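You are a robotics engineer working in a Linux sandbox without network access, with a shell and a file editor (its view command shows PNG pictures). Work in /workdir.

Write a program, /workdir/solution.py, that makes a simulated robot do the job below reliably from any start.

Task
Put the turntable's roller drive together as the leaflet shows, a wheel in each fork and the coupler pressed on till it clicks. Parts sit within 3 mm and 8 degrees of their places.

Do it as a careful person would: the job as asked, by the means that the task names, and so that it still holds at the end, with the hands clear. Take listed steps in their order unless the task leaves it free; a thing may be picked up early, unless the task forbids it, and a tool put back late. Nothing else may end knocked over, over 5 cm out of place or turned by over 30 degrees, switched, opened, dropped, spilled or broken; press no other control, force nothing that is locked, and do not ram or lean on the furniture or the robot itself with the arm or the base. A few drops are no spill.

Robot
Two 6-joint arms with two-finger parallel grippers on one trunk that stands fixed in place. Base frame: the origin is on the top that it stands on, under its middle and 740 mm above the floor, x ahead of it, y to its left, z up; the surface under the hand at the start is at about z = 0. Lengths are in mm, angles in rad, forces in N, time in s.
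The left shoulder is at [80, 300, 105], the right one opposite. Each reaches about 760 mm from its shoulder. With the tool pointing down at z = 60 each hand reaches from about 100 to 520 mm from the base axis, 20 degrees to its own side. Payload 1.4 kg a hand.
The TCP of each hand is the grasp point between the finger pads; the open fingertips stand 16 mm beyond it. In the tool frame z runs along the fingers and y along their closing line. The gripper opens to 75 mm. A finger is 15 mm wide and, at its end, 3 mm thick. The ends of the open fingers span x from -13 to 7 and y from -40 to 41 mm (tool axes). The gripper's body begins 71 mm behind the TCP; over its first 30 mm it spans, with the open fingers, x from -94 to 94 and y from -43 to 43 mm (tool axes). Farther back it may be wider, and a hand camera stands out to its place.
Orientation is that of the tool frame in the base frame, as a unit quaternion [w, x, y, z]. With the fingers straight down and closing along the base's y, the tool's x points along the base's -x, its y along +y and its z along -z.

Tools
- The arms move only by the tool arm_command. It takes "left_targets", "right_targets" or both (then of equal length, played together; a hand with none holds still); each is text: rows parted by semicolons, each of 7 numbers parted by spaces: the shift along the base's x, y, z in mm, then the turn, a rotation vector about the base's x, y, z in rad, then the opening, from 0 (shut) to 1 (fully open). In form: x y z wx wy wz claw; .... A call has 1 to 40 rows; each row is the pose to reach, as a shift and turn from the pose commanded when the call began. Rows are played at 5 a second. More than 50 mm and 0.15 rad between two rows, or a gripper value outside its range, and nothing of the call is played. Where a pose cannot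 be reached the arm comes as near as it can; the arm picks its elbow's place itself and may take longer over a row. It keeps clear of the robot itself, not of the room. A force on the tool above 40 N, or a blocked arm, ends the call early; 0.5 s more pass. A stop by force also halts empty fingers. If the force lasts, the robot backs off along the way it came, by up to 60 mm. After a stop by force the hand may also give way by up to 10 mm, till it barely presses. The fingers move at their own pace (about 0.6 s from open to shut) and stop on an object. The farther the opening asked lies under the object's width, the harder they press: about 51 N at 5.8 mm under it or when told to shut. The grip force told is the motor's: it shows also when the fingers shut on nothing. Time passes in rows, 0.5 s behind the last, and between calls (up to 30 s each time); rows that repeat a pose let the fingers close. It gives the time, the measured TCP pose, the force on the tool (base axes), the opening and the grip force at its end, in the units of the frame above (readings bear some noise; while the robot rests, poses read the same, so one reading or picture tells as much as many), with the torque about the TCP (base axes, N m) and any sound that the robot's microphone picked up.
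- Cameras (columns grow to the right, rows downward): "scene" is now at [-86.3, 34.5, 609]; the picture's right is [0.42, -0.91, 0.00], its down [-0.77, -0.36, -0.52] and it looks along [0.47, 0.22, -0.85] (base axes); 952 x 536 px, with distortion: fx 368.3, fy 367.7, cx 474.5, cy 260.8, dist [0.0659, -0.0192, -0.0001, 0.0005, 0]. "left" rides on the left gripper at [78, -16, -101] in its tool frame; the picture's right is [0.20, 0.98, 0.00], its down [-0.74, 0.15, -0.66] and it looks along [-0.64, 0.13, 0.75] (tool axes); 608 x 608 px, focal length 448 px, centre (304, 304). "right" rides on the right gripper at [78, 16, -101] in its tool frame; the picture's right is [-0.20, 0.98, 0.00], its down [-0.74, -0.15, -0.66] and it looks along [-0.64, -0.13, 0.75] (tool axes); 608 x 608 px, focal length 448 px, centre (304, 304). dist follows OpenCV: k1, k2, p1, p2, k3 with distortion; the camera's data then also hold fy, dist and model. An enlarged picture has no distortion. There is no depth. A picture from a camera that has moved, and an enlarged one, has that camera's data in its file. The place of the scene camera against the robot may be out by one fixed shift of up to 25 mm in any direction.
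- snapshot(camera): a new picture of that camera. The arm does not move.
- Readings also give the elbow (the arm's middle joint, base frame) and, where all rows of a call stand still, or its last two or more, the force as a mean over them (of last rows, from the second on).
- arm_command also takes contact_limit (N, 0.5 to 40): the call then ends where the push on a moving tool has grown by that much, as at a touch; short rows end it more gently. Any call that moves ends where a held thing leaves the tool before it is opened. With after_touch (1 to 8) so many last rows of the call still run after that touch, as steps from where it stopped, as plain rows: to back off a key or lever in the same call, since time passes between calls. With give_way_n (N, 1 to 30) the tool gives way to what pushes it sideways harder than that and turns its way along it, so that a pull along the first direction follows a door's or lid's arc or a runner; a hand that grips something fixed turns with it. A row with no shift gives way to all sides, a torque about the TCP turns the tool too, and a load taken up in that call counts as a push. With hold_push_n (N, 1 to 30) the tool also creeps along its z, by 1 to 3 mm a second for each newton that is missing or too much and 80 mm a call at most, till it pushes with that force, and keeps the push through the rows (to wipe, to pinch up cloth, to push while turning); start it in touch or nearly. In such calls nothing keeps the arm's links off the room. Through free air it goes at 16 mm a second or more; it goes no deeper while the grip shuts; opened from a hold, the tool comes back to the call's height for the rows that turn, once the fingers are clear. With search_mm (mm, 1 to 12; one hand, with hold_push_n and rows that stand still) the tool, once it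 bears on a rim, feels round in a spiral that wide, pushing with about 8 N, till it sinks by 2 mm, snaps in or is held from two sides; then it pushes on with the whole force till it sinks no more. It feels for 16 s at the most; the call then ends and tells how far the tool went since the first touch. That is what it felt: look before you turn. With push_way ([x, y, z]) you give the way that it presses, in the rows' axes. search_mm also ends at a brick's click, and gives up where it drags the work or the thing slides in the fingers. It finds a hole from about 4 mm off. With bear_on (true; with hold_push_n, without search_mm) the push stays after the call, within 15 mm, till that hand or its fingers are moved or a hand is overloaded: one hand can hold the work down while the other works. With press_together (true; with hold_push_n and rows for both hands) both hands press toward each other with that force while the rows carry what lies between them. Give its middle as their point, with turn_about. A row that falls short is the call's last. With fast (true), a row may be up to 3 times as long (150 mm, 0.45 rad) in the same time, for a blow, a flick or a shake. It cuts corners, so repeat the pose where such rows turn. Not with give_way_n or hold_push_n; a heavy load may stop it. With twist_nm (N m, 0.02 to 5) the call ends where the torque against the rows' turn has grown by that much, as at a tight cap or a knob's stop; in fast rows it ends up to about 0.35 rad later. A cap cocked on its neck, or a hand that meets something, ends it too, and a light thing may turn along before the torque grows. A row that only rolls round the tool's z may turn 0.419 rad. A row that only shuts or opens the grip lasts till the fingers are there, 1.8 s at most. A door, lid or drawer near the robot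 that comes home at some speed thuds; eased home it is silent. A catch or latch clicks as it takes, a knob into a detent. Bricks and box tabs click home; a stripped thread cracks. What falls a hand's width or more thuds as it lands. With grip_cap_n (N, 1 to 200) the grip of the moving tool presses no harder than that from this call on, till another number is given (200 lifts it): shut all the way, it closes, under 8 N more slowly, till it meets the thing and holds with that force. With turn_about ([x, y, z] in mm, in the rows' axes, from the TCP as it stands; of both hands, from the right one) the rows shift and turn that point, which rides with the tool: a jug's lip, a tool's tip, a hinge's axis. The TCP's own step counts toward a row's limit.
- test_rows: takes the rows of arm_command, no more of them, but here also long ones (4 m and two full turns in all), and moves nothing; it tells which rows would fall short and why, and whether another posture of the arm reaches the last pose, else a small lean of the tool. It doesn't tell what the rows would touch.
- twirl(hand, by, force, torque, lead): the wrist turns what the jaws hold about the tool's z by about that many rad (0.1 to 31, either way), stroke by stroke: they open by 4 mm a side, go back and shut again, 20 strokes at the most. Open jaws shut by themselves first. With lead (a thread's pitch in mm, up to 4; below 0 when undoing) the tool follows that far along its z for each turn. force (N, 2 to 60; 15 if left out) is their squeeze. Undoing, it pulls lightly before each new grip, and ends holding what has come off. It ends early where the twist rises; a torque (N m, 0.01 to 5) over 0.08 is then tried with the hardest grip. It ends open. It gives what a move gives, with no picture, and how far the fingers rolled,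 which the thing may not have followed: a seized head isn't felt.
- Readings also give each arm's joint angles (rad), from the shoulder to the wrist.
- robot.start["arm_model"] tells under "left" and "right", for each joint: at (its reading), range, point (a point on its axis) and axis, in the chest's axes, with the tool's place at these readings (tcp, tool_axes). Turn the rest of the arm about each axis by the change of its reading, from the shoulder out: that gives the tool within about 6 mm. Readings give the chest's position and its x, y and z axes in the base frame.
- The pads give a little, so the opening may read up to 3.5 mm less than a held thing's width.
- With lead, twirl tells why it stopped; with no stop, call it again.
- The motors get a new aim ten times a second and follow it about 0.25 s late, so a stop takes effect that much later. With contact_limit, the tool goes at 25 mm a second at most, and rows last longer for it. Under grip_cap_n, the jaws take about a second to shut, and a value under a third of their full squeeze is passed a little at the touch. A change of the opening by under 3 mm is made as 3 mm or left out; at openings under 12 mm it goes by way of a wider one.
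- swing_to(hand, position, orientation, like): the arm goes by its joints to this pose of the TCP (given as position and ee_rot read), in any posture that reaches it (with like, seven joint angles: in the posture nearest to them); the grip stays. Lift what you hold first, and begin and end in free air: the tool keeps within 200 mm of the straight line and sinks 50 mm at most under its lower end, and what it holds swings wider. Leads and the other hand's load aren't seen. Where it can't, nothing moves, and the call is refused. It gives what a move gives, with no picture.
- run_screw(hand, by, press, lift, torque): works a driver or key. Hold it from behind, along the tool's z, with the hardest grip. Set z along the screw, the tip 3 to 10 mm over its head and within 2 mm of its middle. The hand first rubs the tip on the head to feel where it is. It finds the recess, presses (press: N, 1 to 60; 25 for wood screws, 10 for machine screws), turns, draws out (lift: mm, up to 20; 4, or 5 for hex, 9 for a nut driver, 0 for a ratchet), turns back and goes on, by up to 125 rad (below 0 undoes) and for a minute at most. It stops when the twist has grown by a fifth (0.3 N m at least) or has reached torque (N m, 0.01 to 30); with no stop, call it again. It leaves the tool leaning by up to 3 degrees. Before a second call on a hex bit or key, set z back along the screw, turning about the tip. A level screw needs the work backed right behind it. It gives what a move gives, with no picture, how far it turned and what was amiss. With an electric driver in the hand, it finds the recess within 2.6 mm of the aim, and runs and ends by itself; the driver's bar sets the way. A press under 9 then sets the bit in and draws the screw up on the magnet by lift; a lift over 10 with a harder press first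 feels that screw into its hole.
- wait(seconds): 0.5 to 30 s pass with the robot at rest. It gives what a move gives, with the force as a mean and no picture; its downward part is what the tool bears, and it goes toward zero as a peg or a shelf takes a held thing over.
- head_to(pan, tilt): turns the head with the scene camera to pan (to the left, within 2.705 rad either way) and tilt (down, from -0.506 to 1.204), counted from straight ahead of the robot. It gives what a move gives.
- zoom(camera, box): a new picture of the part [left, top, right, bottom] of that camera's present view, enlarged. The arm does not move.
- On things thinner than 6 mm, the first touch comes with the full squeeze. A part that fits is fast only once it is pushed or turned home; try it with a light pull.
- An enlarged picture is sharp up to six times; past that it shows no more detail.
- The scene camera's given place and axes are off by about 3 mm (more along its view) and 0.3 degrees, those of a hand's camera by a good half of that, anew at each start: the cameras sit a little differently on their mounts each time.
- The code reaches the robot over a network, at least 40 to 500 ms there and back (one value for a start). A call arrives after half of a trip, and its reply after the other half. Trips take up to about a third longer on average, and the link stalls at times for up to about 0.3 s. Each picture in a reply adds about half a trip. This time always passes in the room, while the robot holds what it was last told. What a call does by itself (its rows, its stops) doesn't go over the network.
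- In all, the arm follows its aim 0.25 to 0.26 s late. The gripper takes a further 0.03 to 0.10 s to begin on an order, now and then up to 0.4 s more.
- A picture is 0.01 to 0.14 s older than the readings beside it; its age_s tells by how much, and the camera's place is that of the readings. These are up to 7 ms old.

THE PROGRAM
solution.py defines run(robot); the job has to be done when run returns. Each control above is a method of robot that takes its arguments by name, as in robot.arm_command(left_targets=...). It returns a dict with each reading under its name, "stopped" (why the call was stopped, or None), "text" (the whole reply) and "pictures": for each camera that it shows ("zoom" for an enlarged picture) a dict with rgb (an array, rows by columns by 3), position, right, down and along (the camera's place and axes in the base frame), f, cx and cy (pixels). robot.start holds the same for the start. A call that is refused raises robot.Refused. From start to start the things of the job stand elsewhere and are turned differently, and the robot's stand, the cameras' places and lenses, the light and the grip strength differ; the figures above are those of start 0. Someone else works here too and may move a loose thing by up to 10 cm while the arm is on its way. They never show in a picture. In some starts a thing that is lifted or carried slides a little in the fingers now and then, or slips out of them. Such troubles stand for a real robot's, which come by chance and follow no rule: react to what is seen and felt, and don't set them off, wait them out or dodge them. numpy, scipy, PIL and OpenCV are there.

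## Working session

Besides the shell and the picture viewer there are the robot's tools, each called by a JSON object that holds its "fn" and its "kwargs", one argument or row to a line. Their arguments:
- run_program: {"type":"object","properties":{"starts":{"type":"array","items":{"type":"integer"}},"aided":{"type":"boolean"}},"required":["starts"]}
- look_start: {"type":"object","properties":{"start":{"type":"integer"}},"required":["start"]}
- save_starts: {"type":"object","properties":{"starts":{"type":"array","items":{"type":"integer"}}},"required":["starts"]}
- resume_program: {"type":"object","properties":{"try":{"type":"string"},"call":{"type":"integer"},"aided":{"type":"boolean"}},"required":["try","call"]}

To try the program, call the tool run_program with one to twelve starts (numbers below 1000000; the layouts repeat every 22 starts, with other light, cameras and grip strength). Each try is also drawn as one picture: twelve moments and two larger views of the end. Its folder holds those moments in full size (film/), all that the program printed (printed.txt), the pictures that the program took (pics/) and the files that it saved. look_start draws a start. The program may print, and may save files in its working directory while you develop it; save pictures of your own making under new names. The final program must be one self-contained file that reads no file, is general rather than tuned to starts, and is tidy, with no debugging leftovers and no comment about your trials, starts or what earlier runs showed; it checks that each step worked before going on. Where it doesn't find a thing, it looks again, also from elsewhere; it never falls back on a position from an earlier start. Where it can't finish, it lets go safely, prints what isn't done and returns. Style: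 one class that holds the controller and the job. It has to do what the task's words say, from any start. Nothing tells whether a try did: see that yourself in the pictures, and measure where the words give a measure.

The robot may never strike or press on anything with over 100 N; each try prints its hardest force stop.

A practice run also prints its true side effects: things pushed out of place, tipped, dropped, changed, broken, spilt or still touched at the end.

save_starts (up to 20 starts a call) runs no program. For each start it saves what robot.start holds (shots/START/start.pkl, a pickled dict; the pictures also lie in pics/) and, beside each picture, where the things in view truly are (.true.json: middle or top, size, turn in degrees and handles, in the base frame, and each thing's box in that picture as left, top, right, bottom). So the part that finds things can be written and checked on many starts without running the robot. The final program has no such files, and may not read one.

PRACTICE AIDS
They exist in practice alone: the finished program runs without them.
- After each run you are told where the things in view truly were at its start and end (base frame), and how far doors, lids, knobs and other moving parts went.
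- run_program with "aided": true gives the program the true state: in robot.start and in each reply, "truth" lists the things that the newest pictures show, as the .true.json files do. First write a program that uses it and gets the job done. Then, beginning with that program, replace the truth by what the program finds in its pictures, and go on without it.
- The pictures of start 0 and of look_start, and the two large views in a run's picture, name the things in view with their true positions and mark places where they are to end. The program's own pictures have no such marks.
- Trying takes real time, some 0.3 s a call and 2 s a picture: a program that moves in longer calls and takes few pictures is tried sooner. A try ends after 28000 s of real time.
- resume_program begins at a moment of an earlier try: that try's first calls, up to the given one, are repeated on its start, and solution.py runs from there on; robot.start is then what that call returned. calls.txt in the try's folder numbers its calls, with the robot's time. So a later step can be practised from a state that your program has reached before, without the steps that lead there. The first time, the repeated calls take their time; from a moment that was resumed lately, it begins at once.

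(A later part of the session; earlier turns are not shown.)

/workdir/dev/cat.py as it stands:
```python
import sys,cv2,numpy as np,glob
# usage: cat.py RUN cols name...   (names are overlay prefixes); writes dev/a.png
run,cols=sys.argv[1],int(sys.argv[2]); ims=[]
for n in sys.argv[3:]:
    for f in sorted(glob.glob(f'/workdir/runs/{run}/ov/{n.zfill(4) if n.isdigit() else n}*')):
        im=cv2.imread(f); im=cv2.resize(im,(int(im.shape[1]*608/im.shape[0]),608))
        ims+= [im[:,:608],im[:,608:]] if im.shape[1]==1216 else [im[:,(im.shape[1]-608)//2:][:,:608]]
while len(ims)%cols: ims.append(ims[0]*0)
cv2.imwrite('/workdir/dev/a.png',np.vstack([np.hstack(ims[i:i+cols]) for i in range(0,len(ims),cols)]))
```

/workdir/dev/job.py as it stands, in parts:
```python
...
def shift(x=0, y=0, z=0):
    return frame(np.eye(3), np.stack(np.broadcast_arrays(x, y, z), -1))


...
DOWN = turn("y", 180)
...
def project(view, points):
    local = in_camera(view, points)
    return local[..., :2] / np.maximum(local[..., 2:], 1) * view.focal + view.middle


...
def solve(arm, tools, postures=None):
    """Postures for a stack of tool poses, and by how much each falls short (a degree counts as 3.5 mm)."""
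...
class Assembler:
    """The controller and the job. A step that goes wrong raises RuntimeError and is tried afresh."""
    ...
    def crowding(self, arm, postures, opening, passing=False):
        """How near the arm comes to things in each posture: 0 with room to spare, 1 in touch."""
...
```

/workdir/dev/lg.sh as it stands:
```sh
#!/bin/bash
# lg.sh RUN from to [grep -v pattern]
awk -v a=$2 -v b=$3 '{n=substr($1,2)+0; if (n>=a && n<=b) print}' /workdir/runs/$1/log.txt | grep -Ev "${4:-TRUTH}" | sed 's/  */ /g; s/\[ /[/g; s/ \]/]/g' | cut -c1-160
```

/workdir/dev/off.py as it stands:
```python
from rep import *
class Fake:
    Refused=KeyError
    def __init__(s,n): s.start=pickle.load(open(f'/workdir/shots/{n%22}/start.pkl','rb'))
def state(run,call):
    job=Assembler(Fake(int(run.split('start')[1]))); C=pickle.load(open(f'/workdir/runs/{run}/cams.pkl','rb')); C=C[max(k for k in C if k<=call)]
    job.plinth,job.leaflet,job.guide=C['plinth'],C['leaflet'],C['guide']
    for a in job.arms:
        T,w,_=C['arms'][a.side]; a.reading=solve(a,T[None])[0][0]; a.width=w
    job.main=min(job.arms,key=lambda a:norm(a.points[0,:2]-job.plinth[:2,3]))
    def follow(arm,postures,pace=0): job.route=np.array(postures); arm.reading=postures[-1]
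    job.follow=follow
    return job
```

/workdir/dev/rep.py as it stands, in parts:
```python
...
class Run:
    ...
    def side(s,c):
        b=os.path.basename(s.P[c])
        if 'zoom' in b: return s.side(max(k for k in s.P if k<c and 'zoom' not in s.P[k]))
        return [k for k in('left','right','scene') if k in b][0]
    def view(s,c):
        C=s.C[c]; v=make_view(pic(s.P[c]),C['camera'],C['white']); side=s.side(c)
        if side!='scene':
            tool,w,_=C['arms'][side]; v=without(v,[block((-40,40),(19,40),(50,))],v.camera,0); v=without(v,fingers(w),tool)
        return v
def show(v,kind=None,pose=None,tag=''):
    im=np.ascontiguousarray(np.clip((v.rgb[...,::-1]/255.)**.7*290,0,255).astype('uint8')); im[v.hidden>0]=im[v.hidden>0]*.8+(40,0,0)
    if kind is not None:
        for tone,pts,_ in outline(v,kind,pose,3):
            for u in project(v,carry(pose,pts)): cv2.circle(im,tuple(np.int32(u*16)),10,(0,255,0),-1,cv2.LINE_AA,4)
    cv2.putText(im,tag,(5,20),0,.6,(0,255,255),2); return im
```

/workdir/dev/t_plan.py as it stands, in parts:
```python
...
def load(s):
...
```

```bash
cd /workdir; . dev/env; cat > dev/t_pr4.py <<'E'
import pickle,re,collections,numpy as np
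for n in range(6):
    D=pickle.load(open(f'runs/023_start{n}/probe.pkl','rb')); R={}
    for a,b,c,q,t in D:
        m=re.search(r'short: row ([\d, ]+) \(',t); rows=[int(x) for x in m[1].split(',')] if m else []
        R[a,b,c]='+' if 'every' in t else ('o' if 7 not in rows else ('p' if 'another' in t else '.'))
    print('case',n,collections.Counter(R.values()))
    if n==2: continue
    for b in range(-45,46,15): print('%4d '%b+'   '.join(''.join(R.get((a,b,c),' ') for a in range(0,360,15)) for c in(-20,0,20)))
E
python dev/t_pr4.py
```

```text
case 0 Counter({'.': 296, '+': 43, 'p': 15})
 -45 .              .......     ..              ........   ...              .. ....
 -30 ...           ..........   ....           .........   ....            ......+.
 -15 ....         .....++....   .....         ........++   ......        ........++
   0 +....      ......p++...+   +.....      ......+...++   +......      ..........+
  15 +.....    .........+++++   +......    .........++++   +p......    ...........+
  30 +p.....  .............++   +p......  ............p+   +p.......  ............+
  45 +pp....   ............p+   +p......   .....p.....p+   +p.......   ....p.....p+
case 1 Counter({'.': 312, '+': 27, 'p': 12, 'o': 1})
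 -45 .              ....... .   ..              ........   ...              .  ....
 -30 ..            ..........   ...            .........   ....           .........
 -15 ....        ......+.....   ....         .........+.   .....         .......+o.
   0 .....      ......+++...+   ......      .........+++   .......      ...........
  15 ......    .........+++++   .......    .........++++   ........   ........p...+
  30 p......  .............++   p.......  ......p......+   .........  ............+
  45 pp.....    ............+   p.......   .....p.....p+   p.......    ....p.....p+
case 2 Counter({'.': 19, 'p': 3})
case 3 Counter({'.': 289, '+': 40, 'p': 18})
 -45        .......                      ... ...                      .......      
 -30      .....p......                 ...........                 ............    
 -15     ....++.........             ...............             ...............   
   0   .....++++..........         ...................         ................... 
  15  ......+++++..........       ......+....p.........    .  .........+p..........
  30  ......p+++++pp......       .....pp+++++p.........      .........++p..........
  45  ......p+++++ppp.....       .....p++++++pp.......      ........++++p........  
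case 4 Counter({'.': 280, '+': 57, 'p': 17})
 -45        ...... .                    ...  ...                    . ......       
 -30      ............                ............                ...........+     
 -15    ...++++.........            ................            ..............+.   
   0   ...p++++..........          .....+............          ........++........  
  15 .....p+++++...........      ......++....p.........      .........++p..........
  30 .....p+++++++p.......       .....p++++++p.........      ........+++p..........
  45 .....p+++++++pp......      .....p+++++++pp.......     ........+++++pp.......  
case 5 Counter({'.': 323, 'p': 12, '+': 11})
 -45                ....... .   .               .... ...   ..               . .....
 -30 ..           ...........   ...           ..........   ....           .........
 -15 ...         ......+.....   ....         ...........   .....         .......+..
   0 .....      ......++.....   .....       .....+...+p.   ......      ............
  15 ......   ..........++.+.   .......   .......p...+..   ........   ........p....
  30 .......  ..............p   ........ .......p......p   ........    .....+......
  45 p.....     ............p   .......     ....p.....pp   ........     ...p.......
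```

```bash
cd /workdir; . dev/env; dev/lg.sh 022_start2 260 283 'TRUTH|follow|ease|bias' | head -60; python dev/cat.py 022_start2 3 0264_wheel 0268_wheel 0272_wheel 0275_wheel 0279_wheel 0283_wheel
```

```text
[260 419s] fit plinth 0.90 [256.46 -211.15 33.74] h-17.1 t[0.08 -0.1] moved [0.52 -0.92 -0.29] [0.12 0.06 0.27]
[261 419s] fit wheel 0.98 [199.09 -266.04 95.55] h-136.6 t[-0.97 0.69] moved [0.12 0.06 -0.24] [-0.74 -0.77 -0.13]
[261 419s] held [1.04 -0.12 10.94] [-0.82 0. 179.71] skew 0.6
[261 419s] fit whole 0.80 [256.76 -211.11 46.98] h-16.0 t[0. -0.03] moved [0.09 0. -0.] [-0. 0. -0.01]
[261 419s] AIM [0.13 0.54 50.6] [0.05 -0.24 -0.54]
[263 421s] fit plinth 0.89 [258.13 -212.17 34.05] h-17.4 t[-0.2 -0.15] moved [1.22 -0.82 0.07] [0.11 -0.2 -0.31]
[264 421s] fit wheel 0.98 [199.75 -267.35 71.17] h-136.2 t[-0.73 0.58] moved [-0.03 -0.03 0.05] [-0.59 -0.62 -0.04]
[264 421s] held [1.08 -0.11 10.89] [-0.89 0. 179.75] skew 0.6
[264 421s] fit whole 0.83 [257.57 -212.24 46.94] h-16.3 t[-0.08 -0.07] moved [0.04 0.05 0.] [0. 0. -0.08]
[264 421s] AIM [0.15 0.13 26.38] [-0.03 -0.06 0.09]
[267 426s] fit plinth 0.92 [257.21 -212.28 34.25] h-17.2 t[-0. -0.09] moved [-0.49 0.25 0.31] [0.02 0.08 0.09]
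[268 426s] fit wheel 0.70 [199.69 -266.95 61.22] h-136.0 t[0.02 7.26] moved [-0.39 -0.21 -0.07] [-7.37 0.13 0.39]
[268 426s] fit wheel 0.70 [199.72 -266.96 61.21] h-136.2 t[-0.09 7.34] moved [-0.37 -0.21 -0.08] [-7.46 0.01 0.27]
[268 426s] fit wheel 0.71 [199.7 -266.93 61.17] h-136.0 t[11.46 -4.6] moved [2.33 2.39 -3.3] [18.11 -2.94 -2.24]
[268 426s] held [1.48 0.01 11.] [7.38 -0.03 179.38] skew 4.7
[268 426s] fit whole 0.77 [256.98 -212.17 47.05] h-16.2 t[0.02 -0.04] moved [-0.03 -0.02 -0.] [0. -0. -0.01]
[268 426s] AIM [-1.98 0.14 15.94] [-3.6 3.7 0.23]
[271 432s] fit plinth 0.70 [257.82 -212.38 34.78] h-17.2 t[0.16 -0.23] moved [0.69 0.07 0.74] [0.19 0.14 0.04]
[272 432s] fit wheel 0.90 [200.22 -268.39 61.13] h-136.2 t[-4.08 -3.] moved [0.35 0.16 0.15] [3.17 -4.01 -0.34]
[272 432s] held [1.11 -0.11 10.89] [-0.59 0. 179.85] skew 0.4
[272 432s] fit whole 0.62 [257.23 -212.23 47.2] h-15.7 t[0.13 -0.07] moved [-0.09 0.42 0.] [0. -0. -0.]
[272 432s] AIM [0.13 -0.33 15.93] [3.33 -3.83 -0.52]
[274 434s] fit plinth 0.90 [256.37 -212.49 33.67] h-16.6 t[0.1 0.08] moved [-1.08 0.43 -0.53] [-0.15 -0.04 0.08]
[275 434s] fit wheel 0.70 [199.65 -268.04 62.04] h-134.6 t[1.67 4.86] moved [-0.39 -0.07 -0.16] [-5. 1.78 1.22]
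[275 434s] held [1.44 0.11 11.04] [6.87 -0.08 178.61] skew 4.6
[275 434s] fit whole 0.76 [256.43 -211.96 46.96] h-15.6 t[0.02 0.03] moved [0.06 -0.39 0.] [0. -0. -0.01]
[275 434s] AIM [-1.42 -0.29 16.9] [-3.19 3.33 0.98]
[278 440s] fit plinth 0.74 [257.69 -213.58 34.14] h-16.8 t[0.04 -0.08] moved [1.08 -1.29 0.17] [0.11 0.02 -0.2]
[279 440s] fit wheel 0.96 [200.42 -268.33 61.87] h-136.7 t[-3.9 -2.95] moved [0.38 0.05 0.18] [3.06 -3.81 -1.22]
[279 440s] held [1.12 -0.12 10.88] [-0.72 0. 179.94] skew 0.5
[279 440s] fit whole 0.65 [257.56 -213.18 47.03] h-15.8 t[0.03 -0.04] moved [0.08 0.26 0.] [-0. 0. -0.08]
[279 440s] AIM [-0.45 0.33 16.9] [3.33 -3.55 -0.92]
[282 446s] fit plinth 0.91 [256.71 -212.62 33.5] h-16.6 t[-0.02 -0.01] moved [-0.95 1.13 -0.54] [-0.03 -0.05 0.11]
[283 446s] fit wheel 0.71 [200.07 -268.31 61.33] h-133.8 t[-0.32 5.31] moved [-0.36 0.09 -0.23] [-5.38 -0.08 2.15]
[283 446s] held [1.31 0.19 11.11] [5.11 -0.09 177.84] skew 3.9
[283 446s] fit whole 0.75 [256.57 -212.32 46.87] h-15.5 t[-0.05 -0.02] moved [-0.05 -0.25 -0.] [-0. -0. 0.1]
[283 446s] AIM [-1.36 -0.32 16.43] [-2.63 2.56 1.7]
```

View /workdir/dev/a.png

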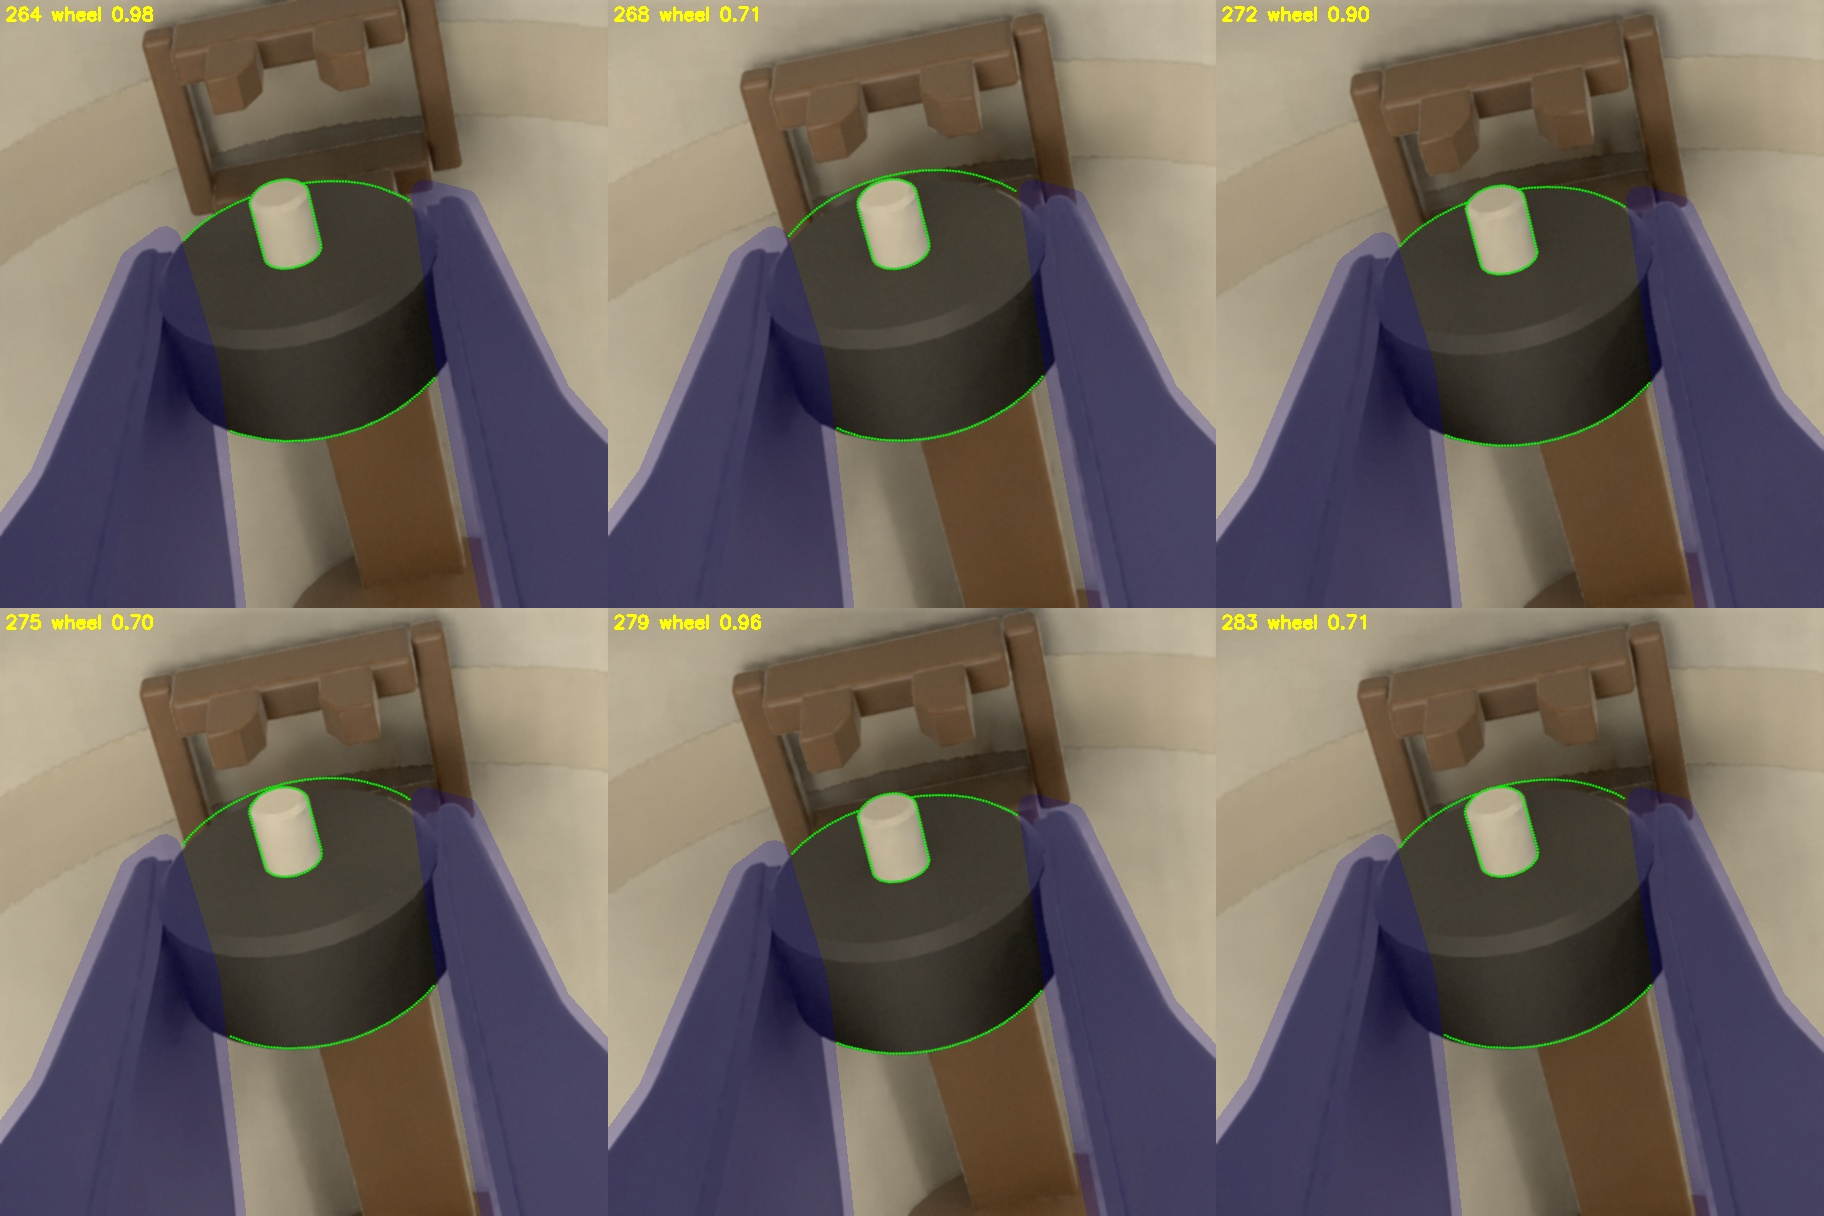

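```bash
cd /workdir; . dev/env; grep "123, 394" runs/022_start1/log.txt | awk '{print $1}' | tr -d '[' | head -40 | tr '\n' ' '; python - <<'E'
from rep import *
import re
R=Run('022_start1'); cs=[int(l[1:].split()[0]) for l in open('runs/022_start1/log.txt') if '123, 394' in l]
ims=[]
for c in cs[:60]:
    if c in R.P and len(ims)<6:
        v=R.view(c); u=project(v,np.array([123,394,11.])); print(c,R.side(c),u)
        if R.side(c)=='scene' and sum(1 for i in ims if i[1]=='scene')>=1: continue
        im=show(v,tag=str(c)); cv2.circle(im,tuple(np.int32(u)),25,(0,0,255),1)
        im=cv2.resize(im,(608,608)) if im.shape[1]!=608 else im
        ims.append((im,R.side(c)))
ims=[i[0] for i in ims]
while len(ims)%3: ims.append(ims[0]*0)
cv2.imwrite('dev/a.png',np.vstack([np.hstack(ims[i:i+3]) for i in range(0,len(ims),3)]))
E
```

```text
226 234 282 290 388 396 454 463 471 479 642 650 675 683 695 703 840 848 895 903 927 935 943 951 958 966 974 982 1054 1062 1087 1095 1119 1128 1136 1144 226 scene [281.97 284.89]
234 left [606.25 461.25]
282 left [309.06 150.18]
290 scene [281.83 285.05]
388 scene [282.41 284.61]
396 left [ 1048.81 -1279.03]
454 left [301.04 149.23]
463 scene [282.34 284.81]
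471 scene [ 52.63 559.19]
479 scene [456.02 229.17]
642 scene [282.13 284.11]
650 left [609.89 466.37]
```

View /workdir/dev/a.png

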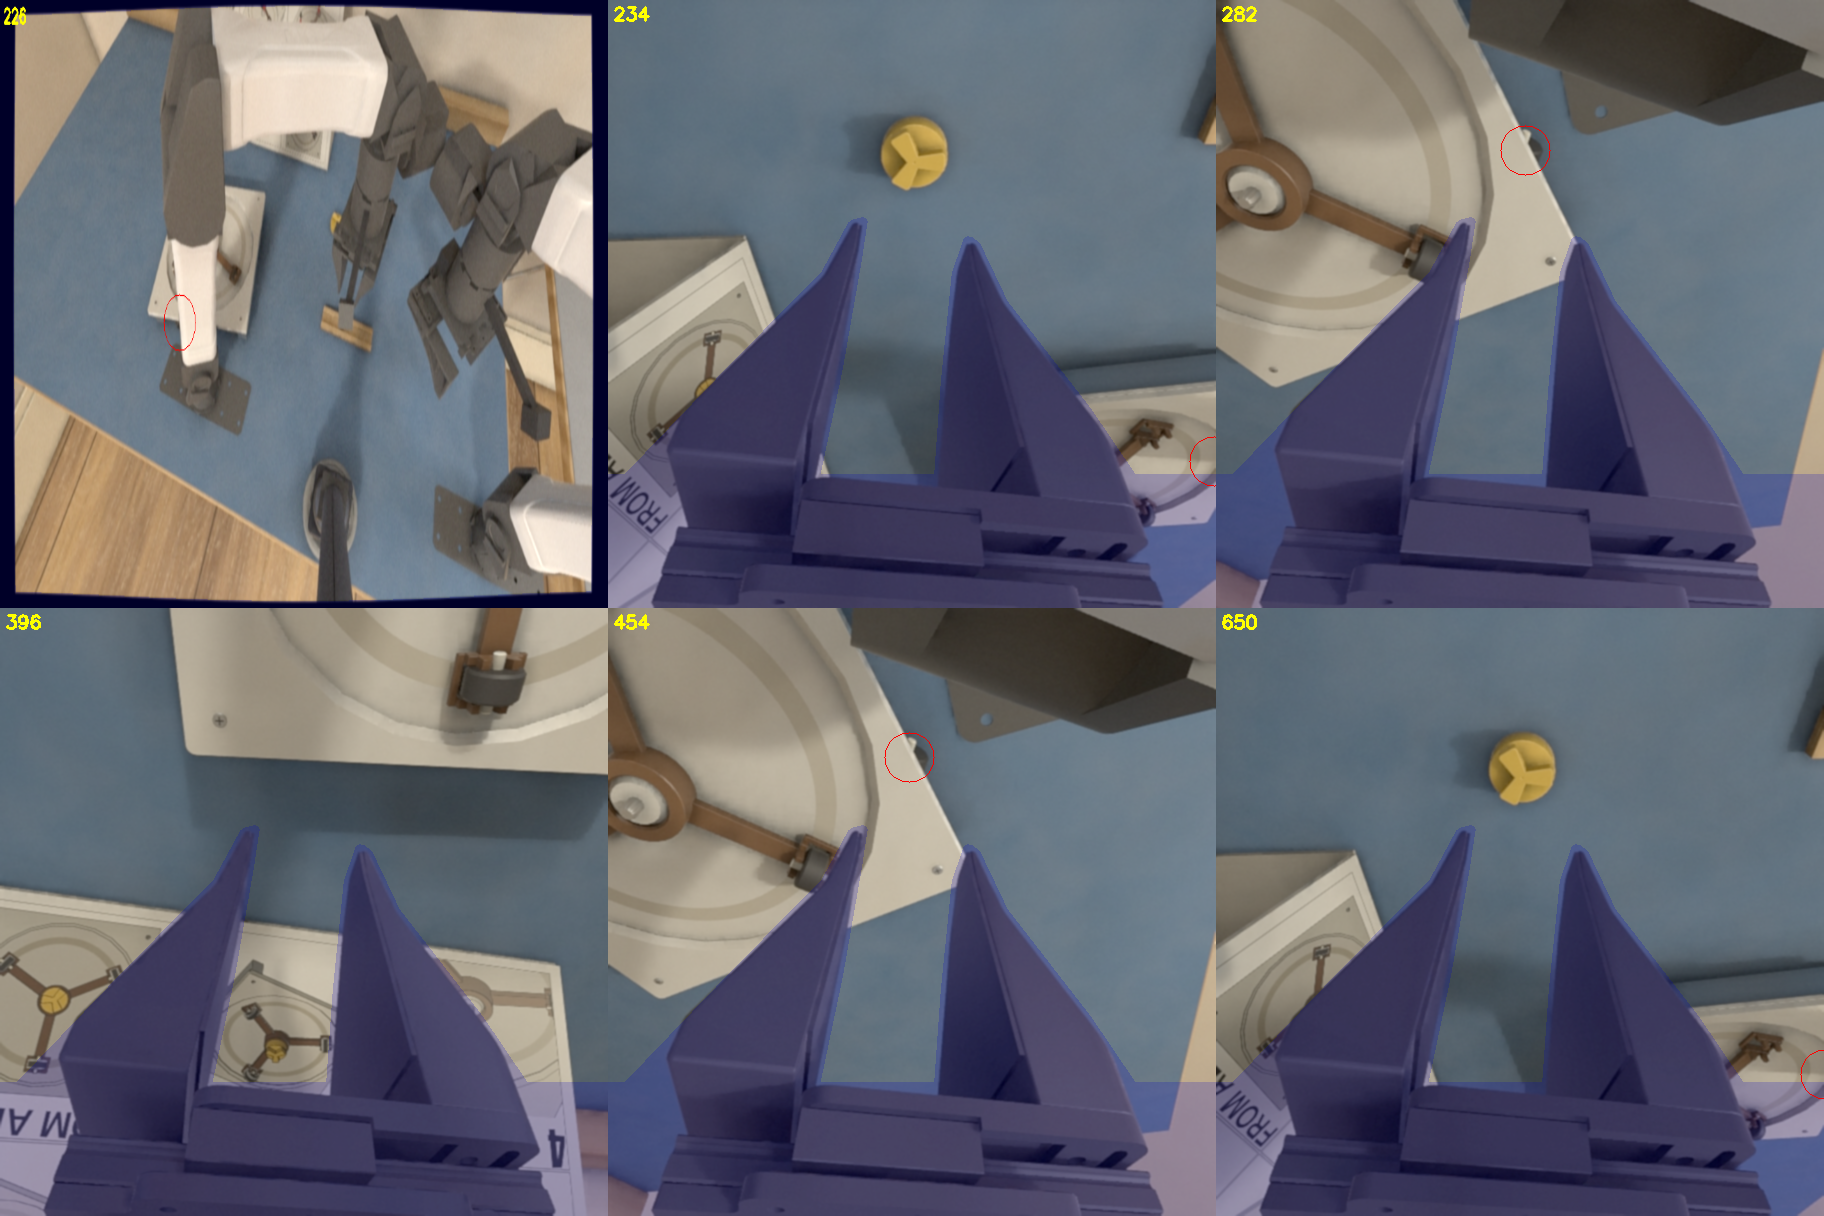

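```bash
cd /workdir; . dev/env; python - <<'E'
import pickle,glob,re,collections
D=[x[-1] for d in glob.glob('runs/02[13]_*') for x in pickle.load(open(d+'/probe.pkl','rb'))]
print(collections.Counter(re.sub(r'\(.*','',t) for t in D).most_common(30))
print(collections.Counter(re.sub(r'[-\d.]+','#',t.split('(')[1])[:70] for t in D if '(' in t).most_common(30))
E
grep -h "out of reach," runs/*/log.txt | cut -c1-260 | sed 's/.*REPLY//' | sort | uniq | awk '{print length($0), $0}' | sort -rn | head -5
```

```text
[('every row is in reach', 1105), ('left hand would fall short: row 6, 7 ', 793), ('left hand would fall short: row 6 ', 775), ('left hand would fall short: row 7 ', 402), ('left hand would fall short: row 4, 5, 6 ', 276), ('left hand would fall short: row 4, 5, 6, 7 ', 198), ('left hand would fall short: row 5, 6 ', 174), ('left hand would fall short: row 5, 6, 7 ', 75), ('left hand would fall short: row 3, 4, 5, 6 ', 48), ('left hand would fall short: row 4, 6, 7 ', 43), ('left hand would fall short: row 3, 4, 5, 6, 7 ', 41), ('left hand would fall short: row 4, 7 ', 12), ('right hand would fall short: row 7 ', 10), ('right hand would fall short: row 6, 7 ', 9), ('left hand would fall short: row 4, 5, 7 ', 5), ('left hand would fall short: row 3, 4, 6, 7 ', 3), ('right hand would fall short: row 5, 6, 7 ', 3), ('left hand would fall short: row 5, 7 ', 2), ('left hand would fall short: row 4 ', 1)]
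[("row #: the arm would meet the robot's body; short by # mm and # rad; n", 2254), ('row #: joint # at its end ', 417), ('row #: joint #, # at its end ', 103), ("row #: the arm would meet the robot's body; short by # mm and # rad; a", 96)]
169  arm_command None ['right hand out of reach, approached as far as the arm can: row 2 (row 2: joint 4 at its end (1 is at the shoulder); short by 10.0 mm and 0.017 rad)']
163  arm_command None ["right hand out of reach, approached as far as the arm can: row 2 (row 2: the arm would meet the robot's body; short by 18.0 mm and 0.052 rad)"]
162  arm_command None ["right hand out of reach, approached as far as the arm can: row 6 (row 6: the arm would meet the robot's body; short by 4.0 mm and 0.035 rad)"]
161  arm_command None ['right hand out of reach, approached as far as the arm can: row 23 (row 23: the arm would meet the other arm; short by 5.0 mm and 0.035 rad)']
161  arm_command None ["left hand out of reach, approached as far as the arm can: row 8 (row 8: the arm would meet the robot's body; short by 3.0 mm and 0.035 rad)"]
```

```bash
cd /workdir; . dev/env; cat > dev/t_pr5.py <<'E'
from off import *
job=Assembler(Fake(0)); arm=job.arms[0]; job.arms[1].reading=solve(job.arms[1],shift(225,-345,125)[None]@DOWN)[0][0]
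for n in (0,1,5,3,4):
    D=pickle.load(open(f'runs/023_start{n}/probe.pkl','rb')); Q=np.array([d[3] for d in D]); ok=np.array(['every' in d[4] for d in D])
    cr=job.crowding(arm,Q,34); R={d[:3]:(('%d'%min(9,int(c*10))) if o else ('.' if c>.62 else '-')) for d,c,o in zip(D,cr,ok)}
    print('case',n)
    for b in range(-30,46,15): print('%4d '%b+'   '.join(''.join(R.get((a,b,c),' ') for a in range(0,360,15)) for c in(-20,0,20)))
E
python dev/t_pr5.py
```

```text
case 0
 -30 ...           ..........   ....           .........   ....            ......9.
 -15 ....         .....99....   .....         ........69   ......        ........99
   0 9....      .......99...9   7.....      ......4..-02   9......      ..........9
  15 9.....    .........99999   0-.....    .........9960   9.......    ...........9
  30 9......  .............99   0-......  .............0   9........  ............9
  45 9......   .............9   8.......   ............8   9........   ...........9
case 1
 -30 ..            ..........   ...            .........   ....           .........
 -15 ....        ......9.....   ....         .........9.   .....         .......9..
   0 .....      ......999...9   ......      .........638   .......      ...........
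  15 ......    .........99999   .......    .........9991   ........   ............9
  30 .......  .............99   -.......  ......-......0   .........  ............9
  45 .......    ............9   ........   ............9   ........    ...........9
case 5
 -30 ..           ...........   ...           ..........   ....           .........
 -15 ...         ......9.....   ....         ...........   .....         .......9..
   0 .....      ......99.....   .....       .....9...6..   ......      ............
  15 ......   ..........99.9.   .......   ...........9..   ........   .............
  30 .......  ...............   ........ ...............   ........    .....9......
  45 ......     .............   .......     ............   ........     ...........
case 3
 -30      ............                 ..........-                 ............    
 -15     ....99.........             ...-...........             ...............   
   0   .....9999..........         ...---.............         ................... 
  15  ......99999..........       ...---1----..........    .  .........9...........
  30  .......99999........       ....---00000-.........      .........99...........
  45  .......99999........       ......999999.........      ........9999.........  
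case 4
 -30      ............                ...........-                ...........9     
 -15    ...9999.........            .----.....-----.            ..............9.   
   0   ....9988..........          ..---6.....--.....          ........99........  
  15 ......99999...........      ....--02-------.......      .........99...........
  30 ......9999999........       ....--000000---.......      ........999...........
  45 ......9999999........      ......8888888.........     ........99999.........  
```

```bash
cd /workdir; . dev/env; python - <<'E'
import re,glob
for d in sorted(glob.glob('runs/022_*')):
    out=[];pl=None;last=None
    for l in open(d+'/log.txt'):
        m=re.search(r'pli\[.*?\](-?\d+)/.*gui\[.*?, 42\](-?\d+)/',l)
        if m: last=(int(m[2])-int(m[1])+15)%30-15
        if 'insert ' in l: out.append('|'+l.split()[3][:2])
        if 'SINKS 8.5' in l or 'SINKS 4.5' in l: out.append('b%s'%last)
        if 'SEATED' in l: out.append('a%s(%s)'%(last,l.split('h')[-1].strip()))
    print(d[9:],' '.join(out))
E
```

```text
start1 |ro a0(0.0) |wh b0 a1(1.0) |wh b1 a4(3.6)
start10 
start14 |ro a0(-0.1) |wh b0 a0(-0.1) |wh b0 a0(0.4) |wh b0 a-1(-0.8) |co b-1 a-1(-1.0) a-1(-1.0) a-1(-1.1)
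start15 |ro a1(0.0) |wh b1 a0(-0.3) |wh b0 a3(2.7) |wh b3 a-2(-2.8) |co b-2 a-2(-3.0) a-2(-2.8) a-2(-2.8)
start16 |ro a1(0.3) |wh b1 a0(0.0) |wh b0 a1(1.5) |wh b1 a-3(-3.1) |co b-3 a-3(-3.4) a-3(-3.4) a-3(-3.4)
start17 |ro a0(0.1) |wh b0 a0(0.4) |wh b0 a2(2.3) |wh b2 a2(2.6) |co b2 a2(2.5) a2(2.3) a2(2.4)
start18 |ro a0(0.0) |wh b0 a0(0.5) |wh a0(0.2) a0(-0.1) |wh b4 a1(0.9) |wh a1(1.0) a1(1.0) |wh b1 a-2(-1.2) |co b-2 a-2(-1.2) a-2(-1.2) a-2(-1.3)
start19 |ro a0(-0.3) |wh b0 a0(0.1) |wh b0 a1(0.7) |wh b1 a-3(-2.6) |co b-3 a-3(-2.7) a-3(-2.8) a-3(-2.6)
start2 |ro a0(0.2) |wh b0 a-3(-2.9) |wh a-3(-3.3) a-3(-3.2) |wh b-3 a1(1.1) |wh b1
start20 |ro a1(0.0) |wh b1 a-1(-1.2) |wh b-1 a0(0.2) |wh b0 a1(0.7) |co b1 a1(0.4) a1(0.5) a1(0.6)
start21 |ro a0(-0.4) |wh b0 a-2(-2.0)
start8 |ro a0(-0.1) |wh b0 a5(5.2) |wh b5 a-3(-3.7) |wh b-3 a-4(-4.8) |co b-4 a-4(-4.6) a-4(-4.8) a-4(-4.8)
```

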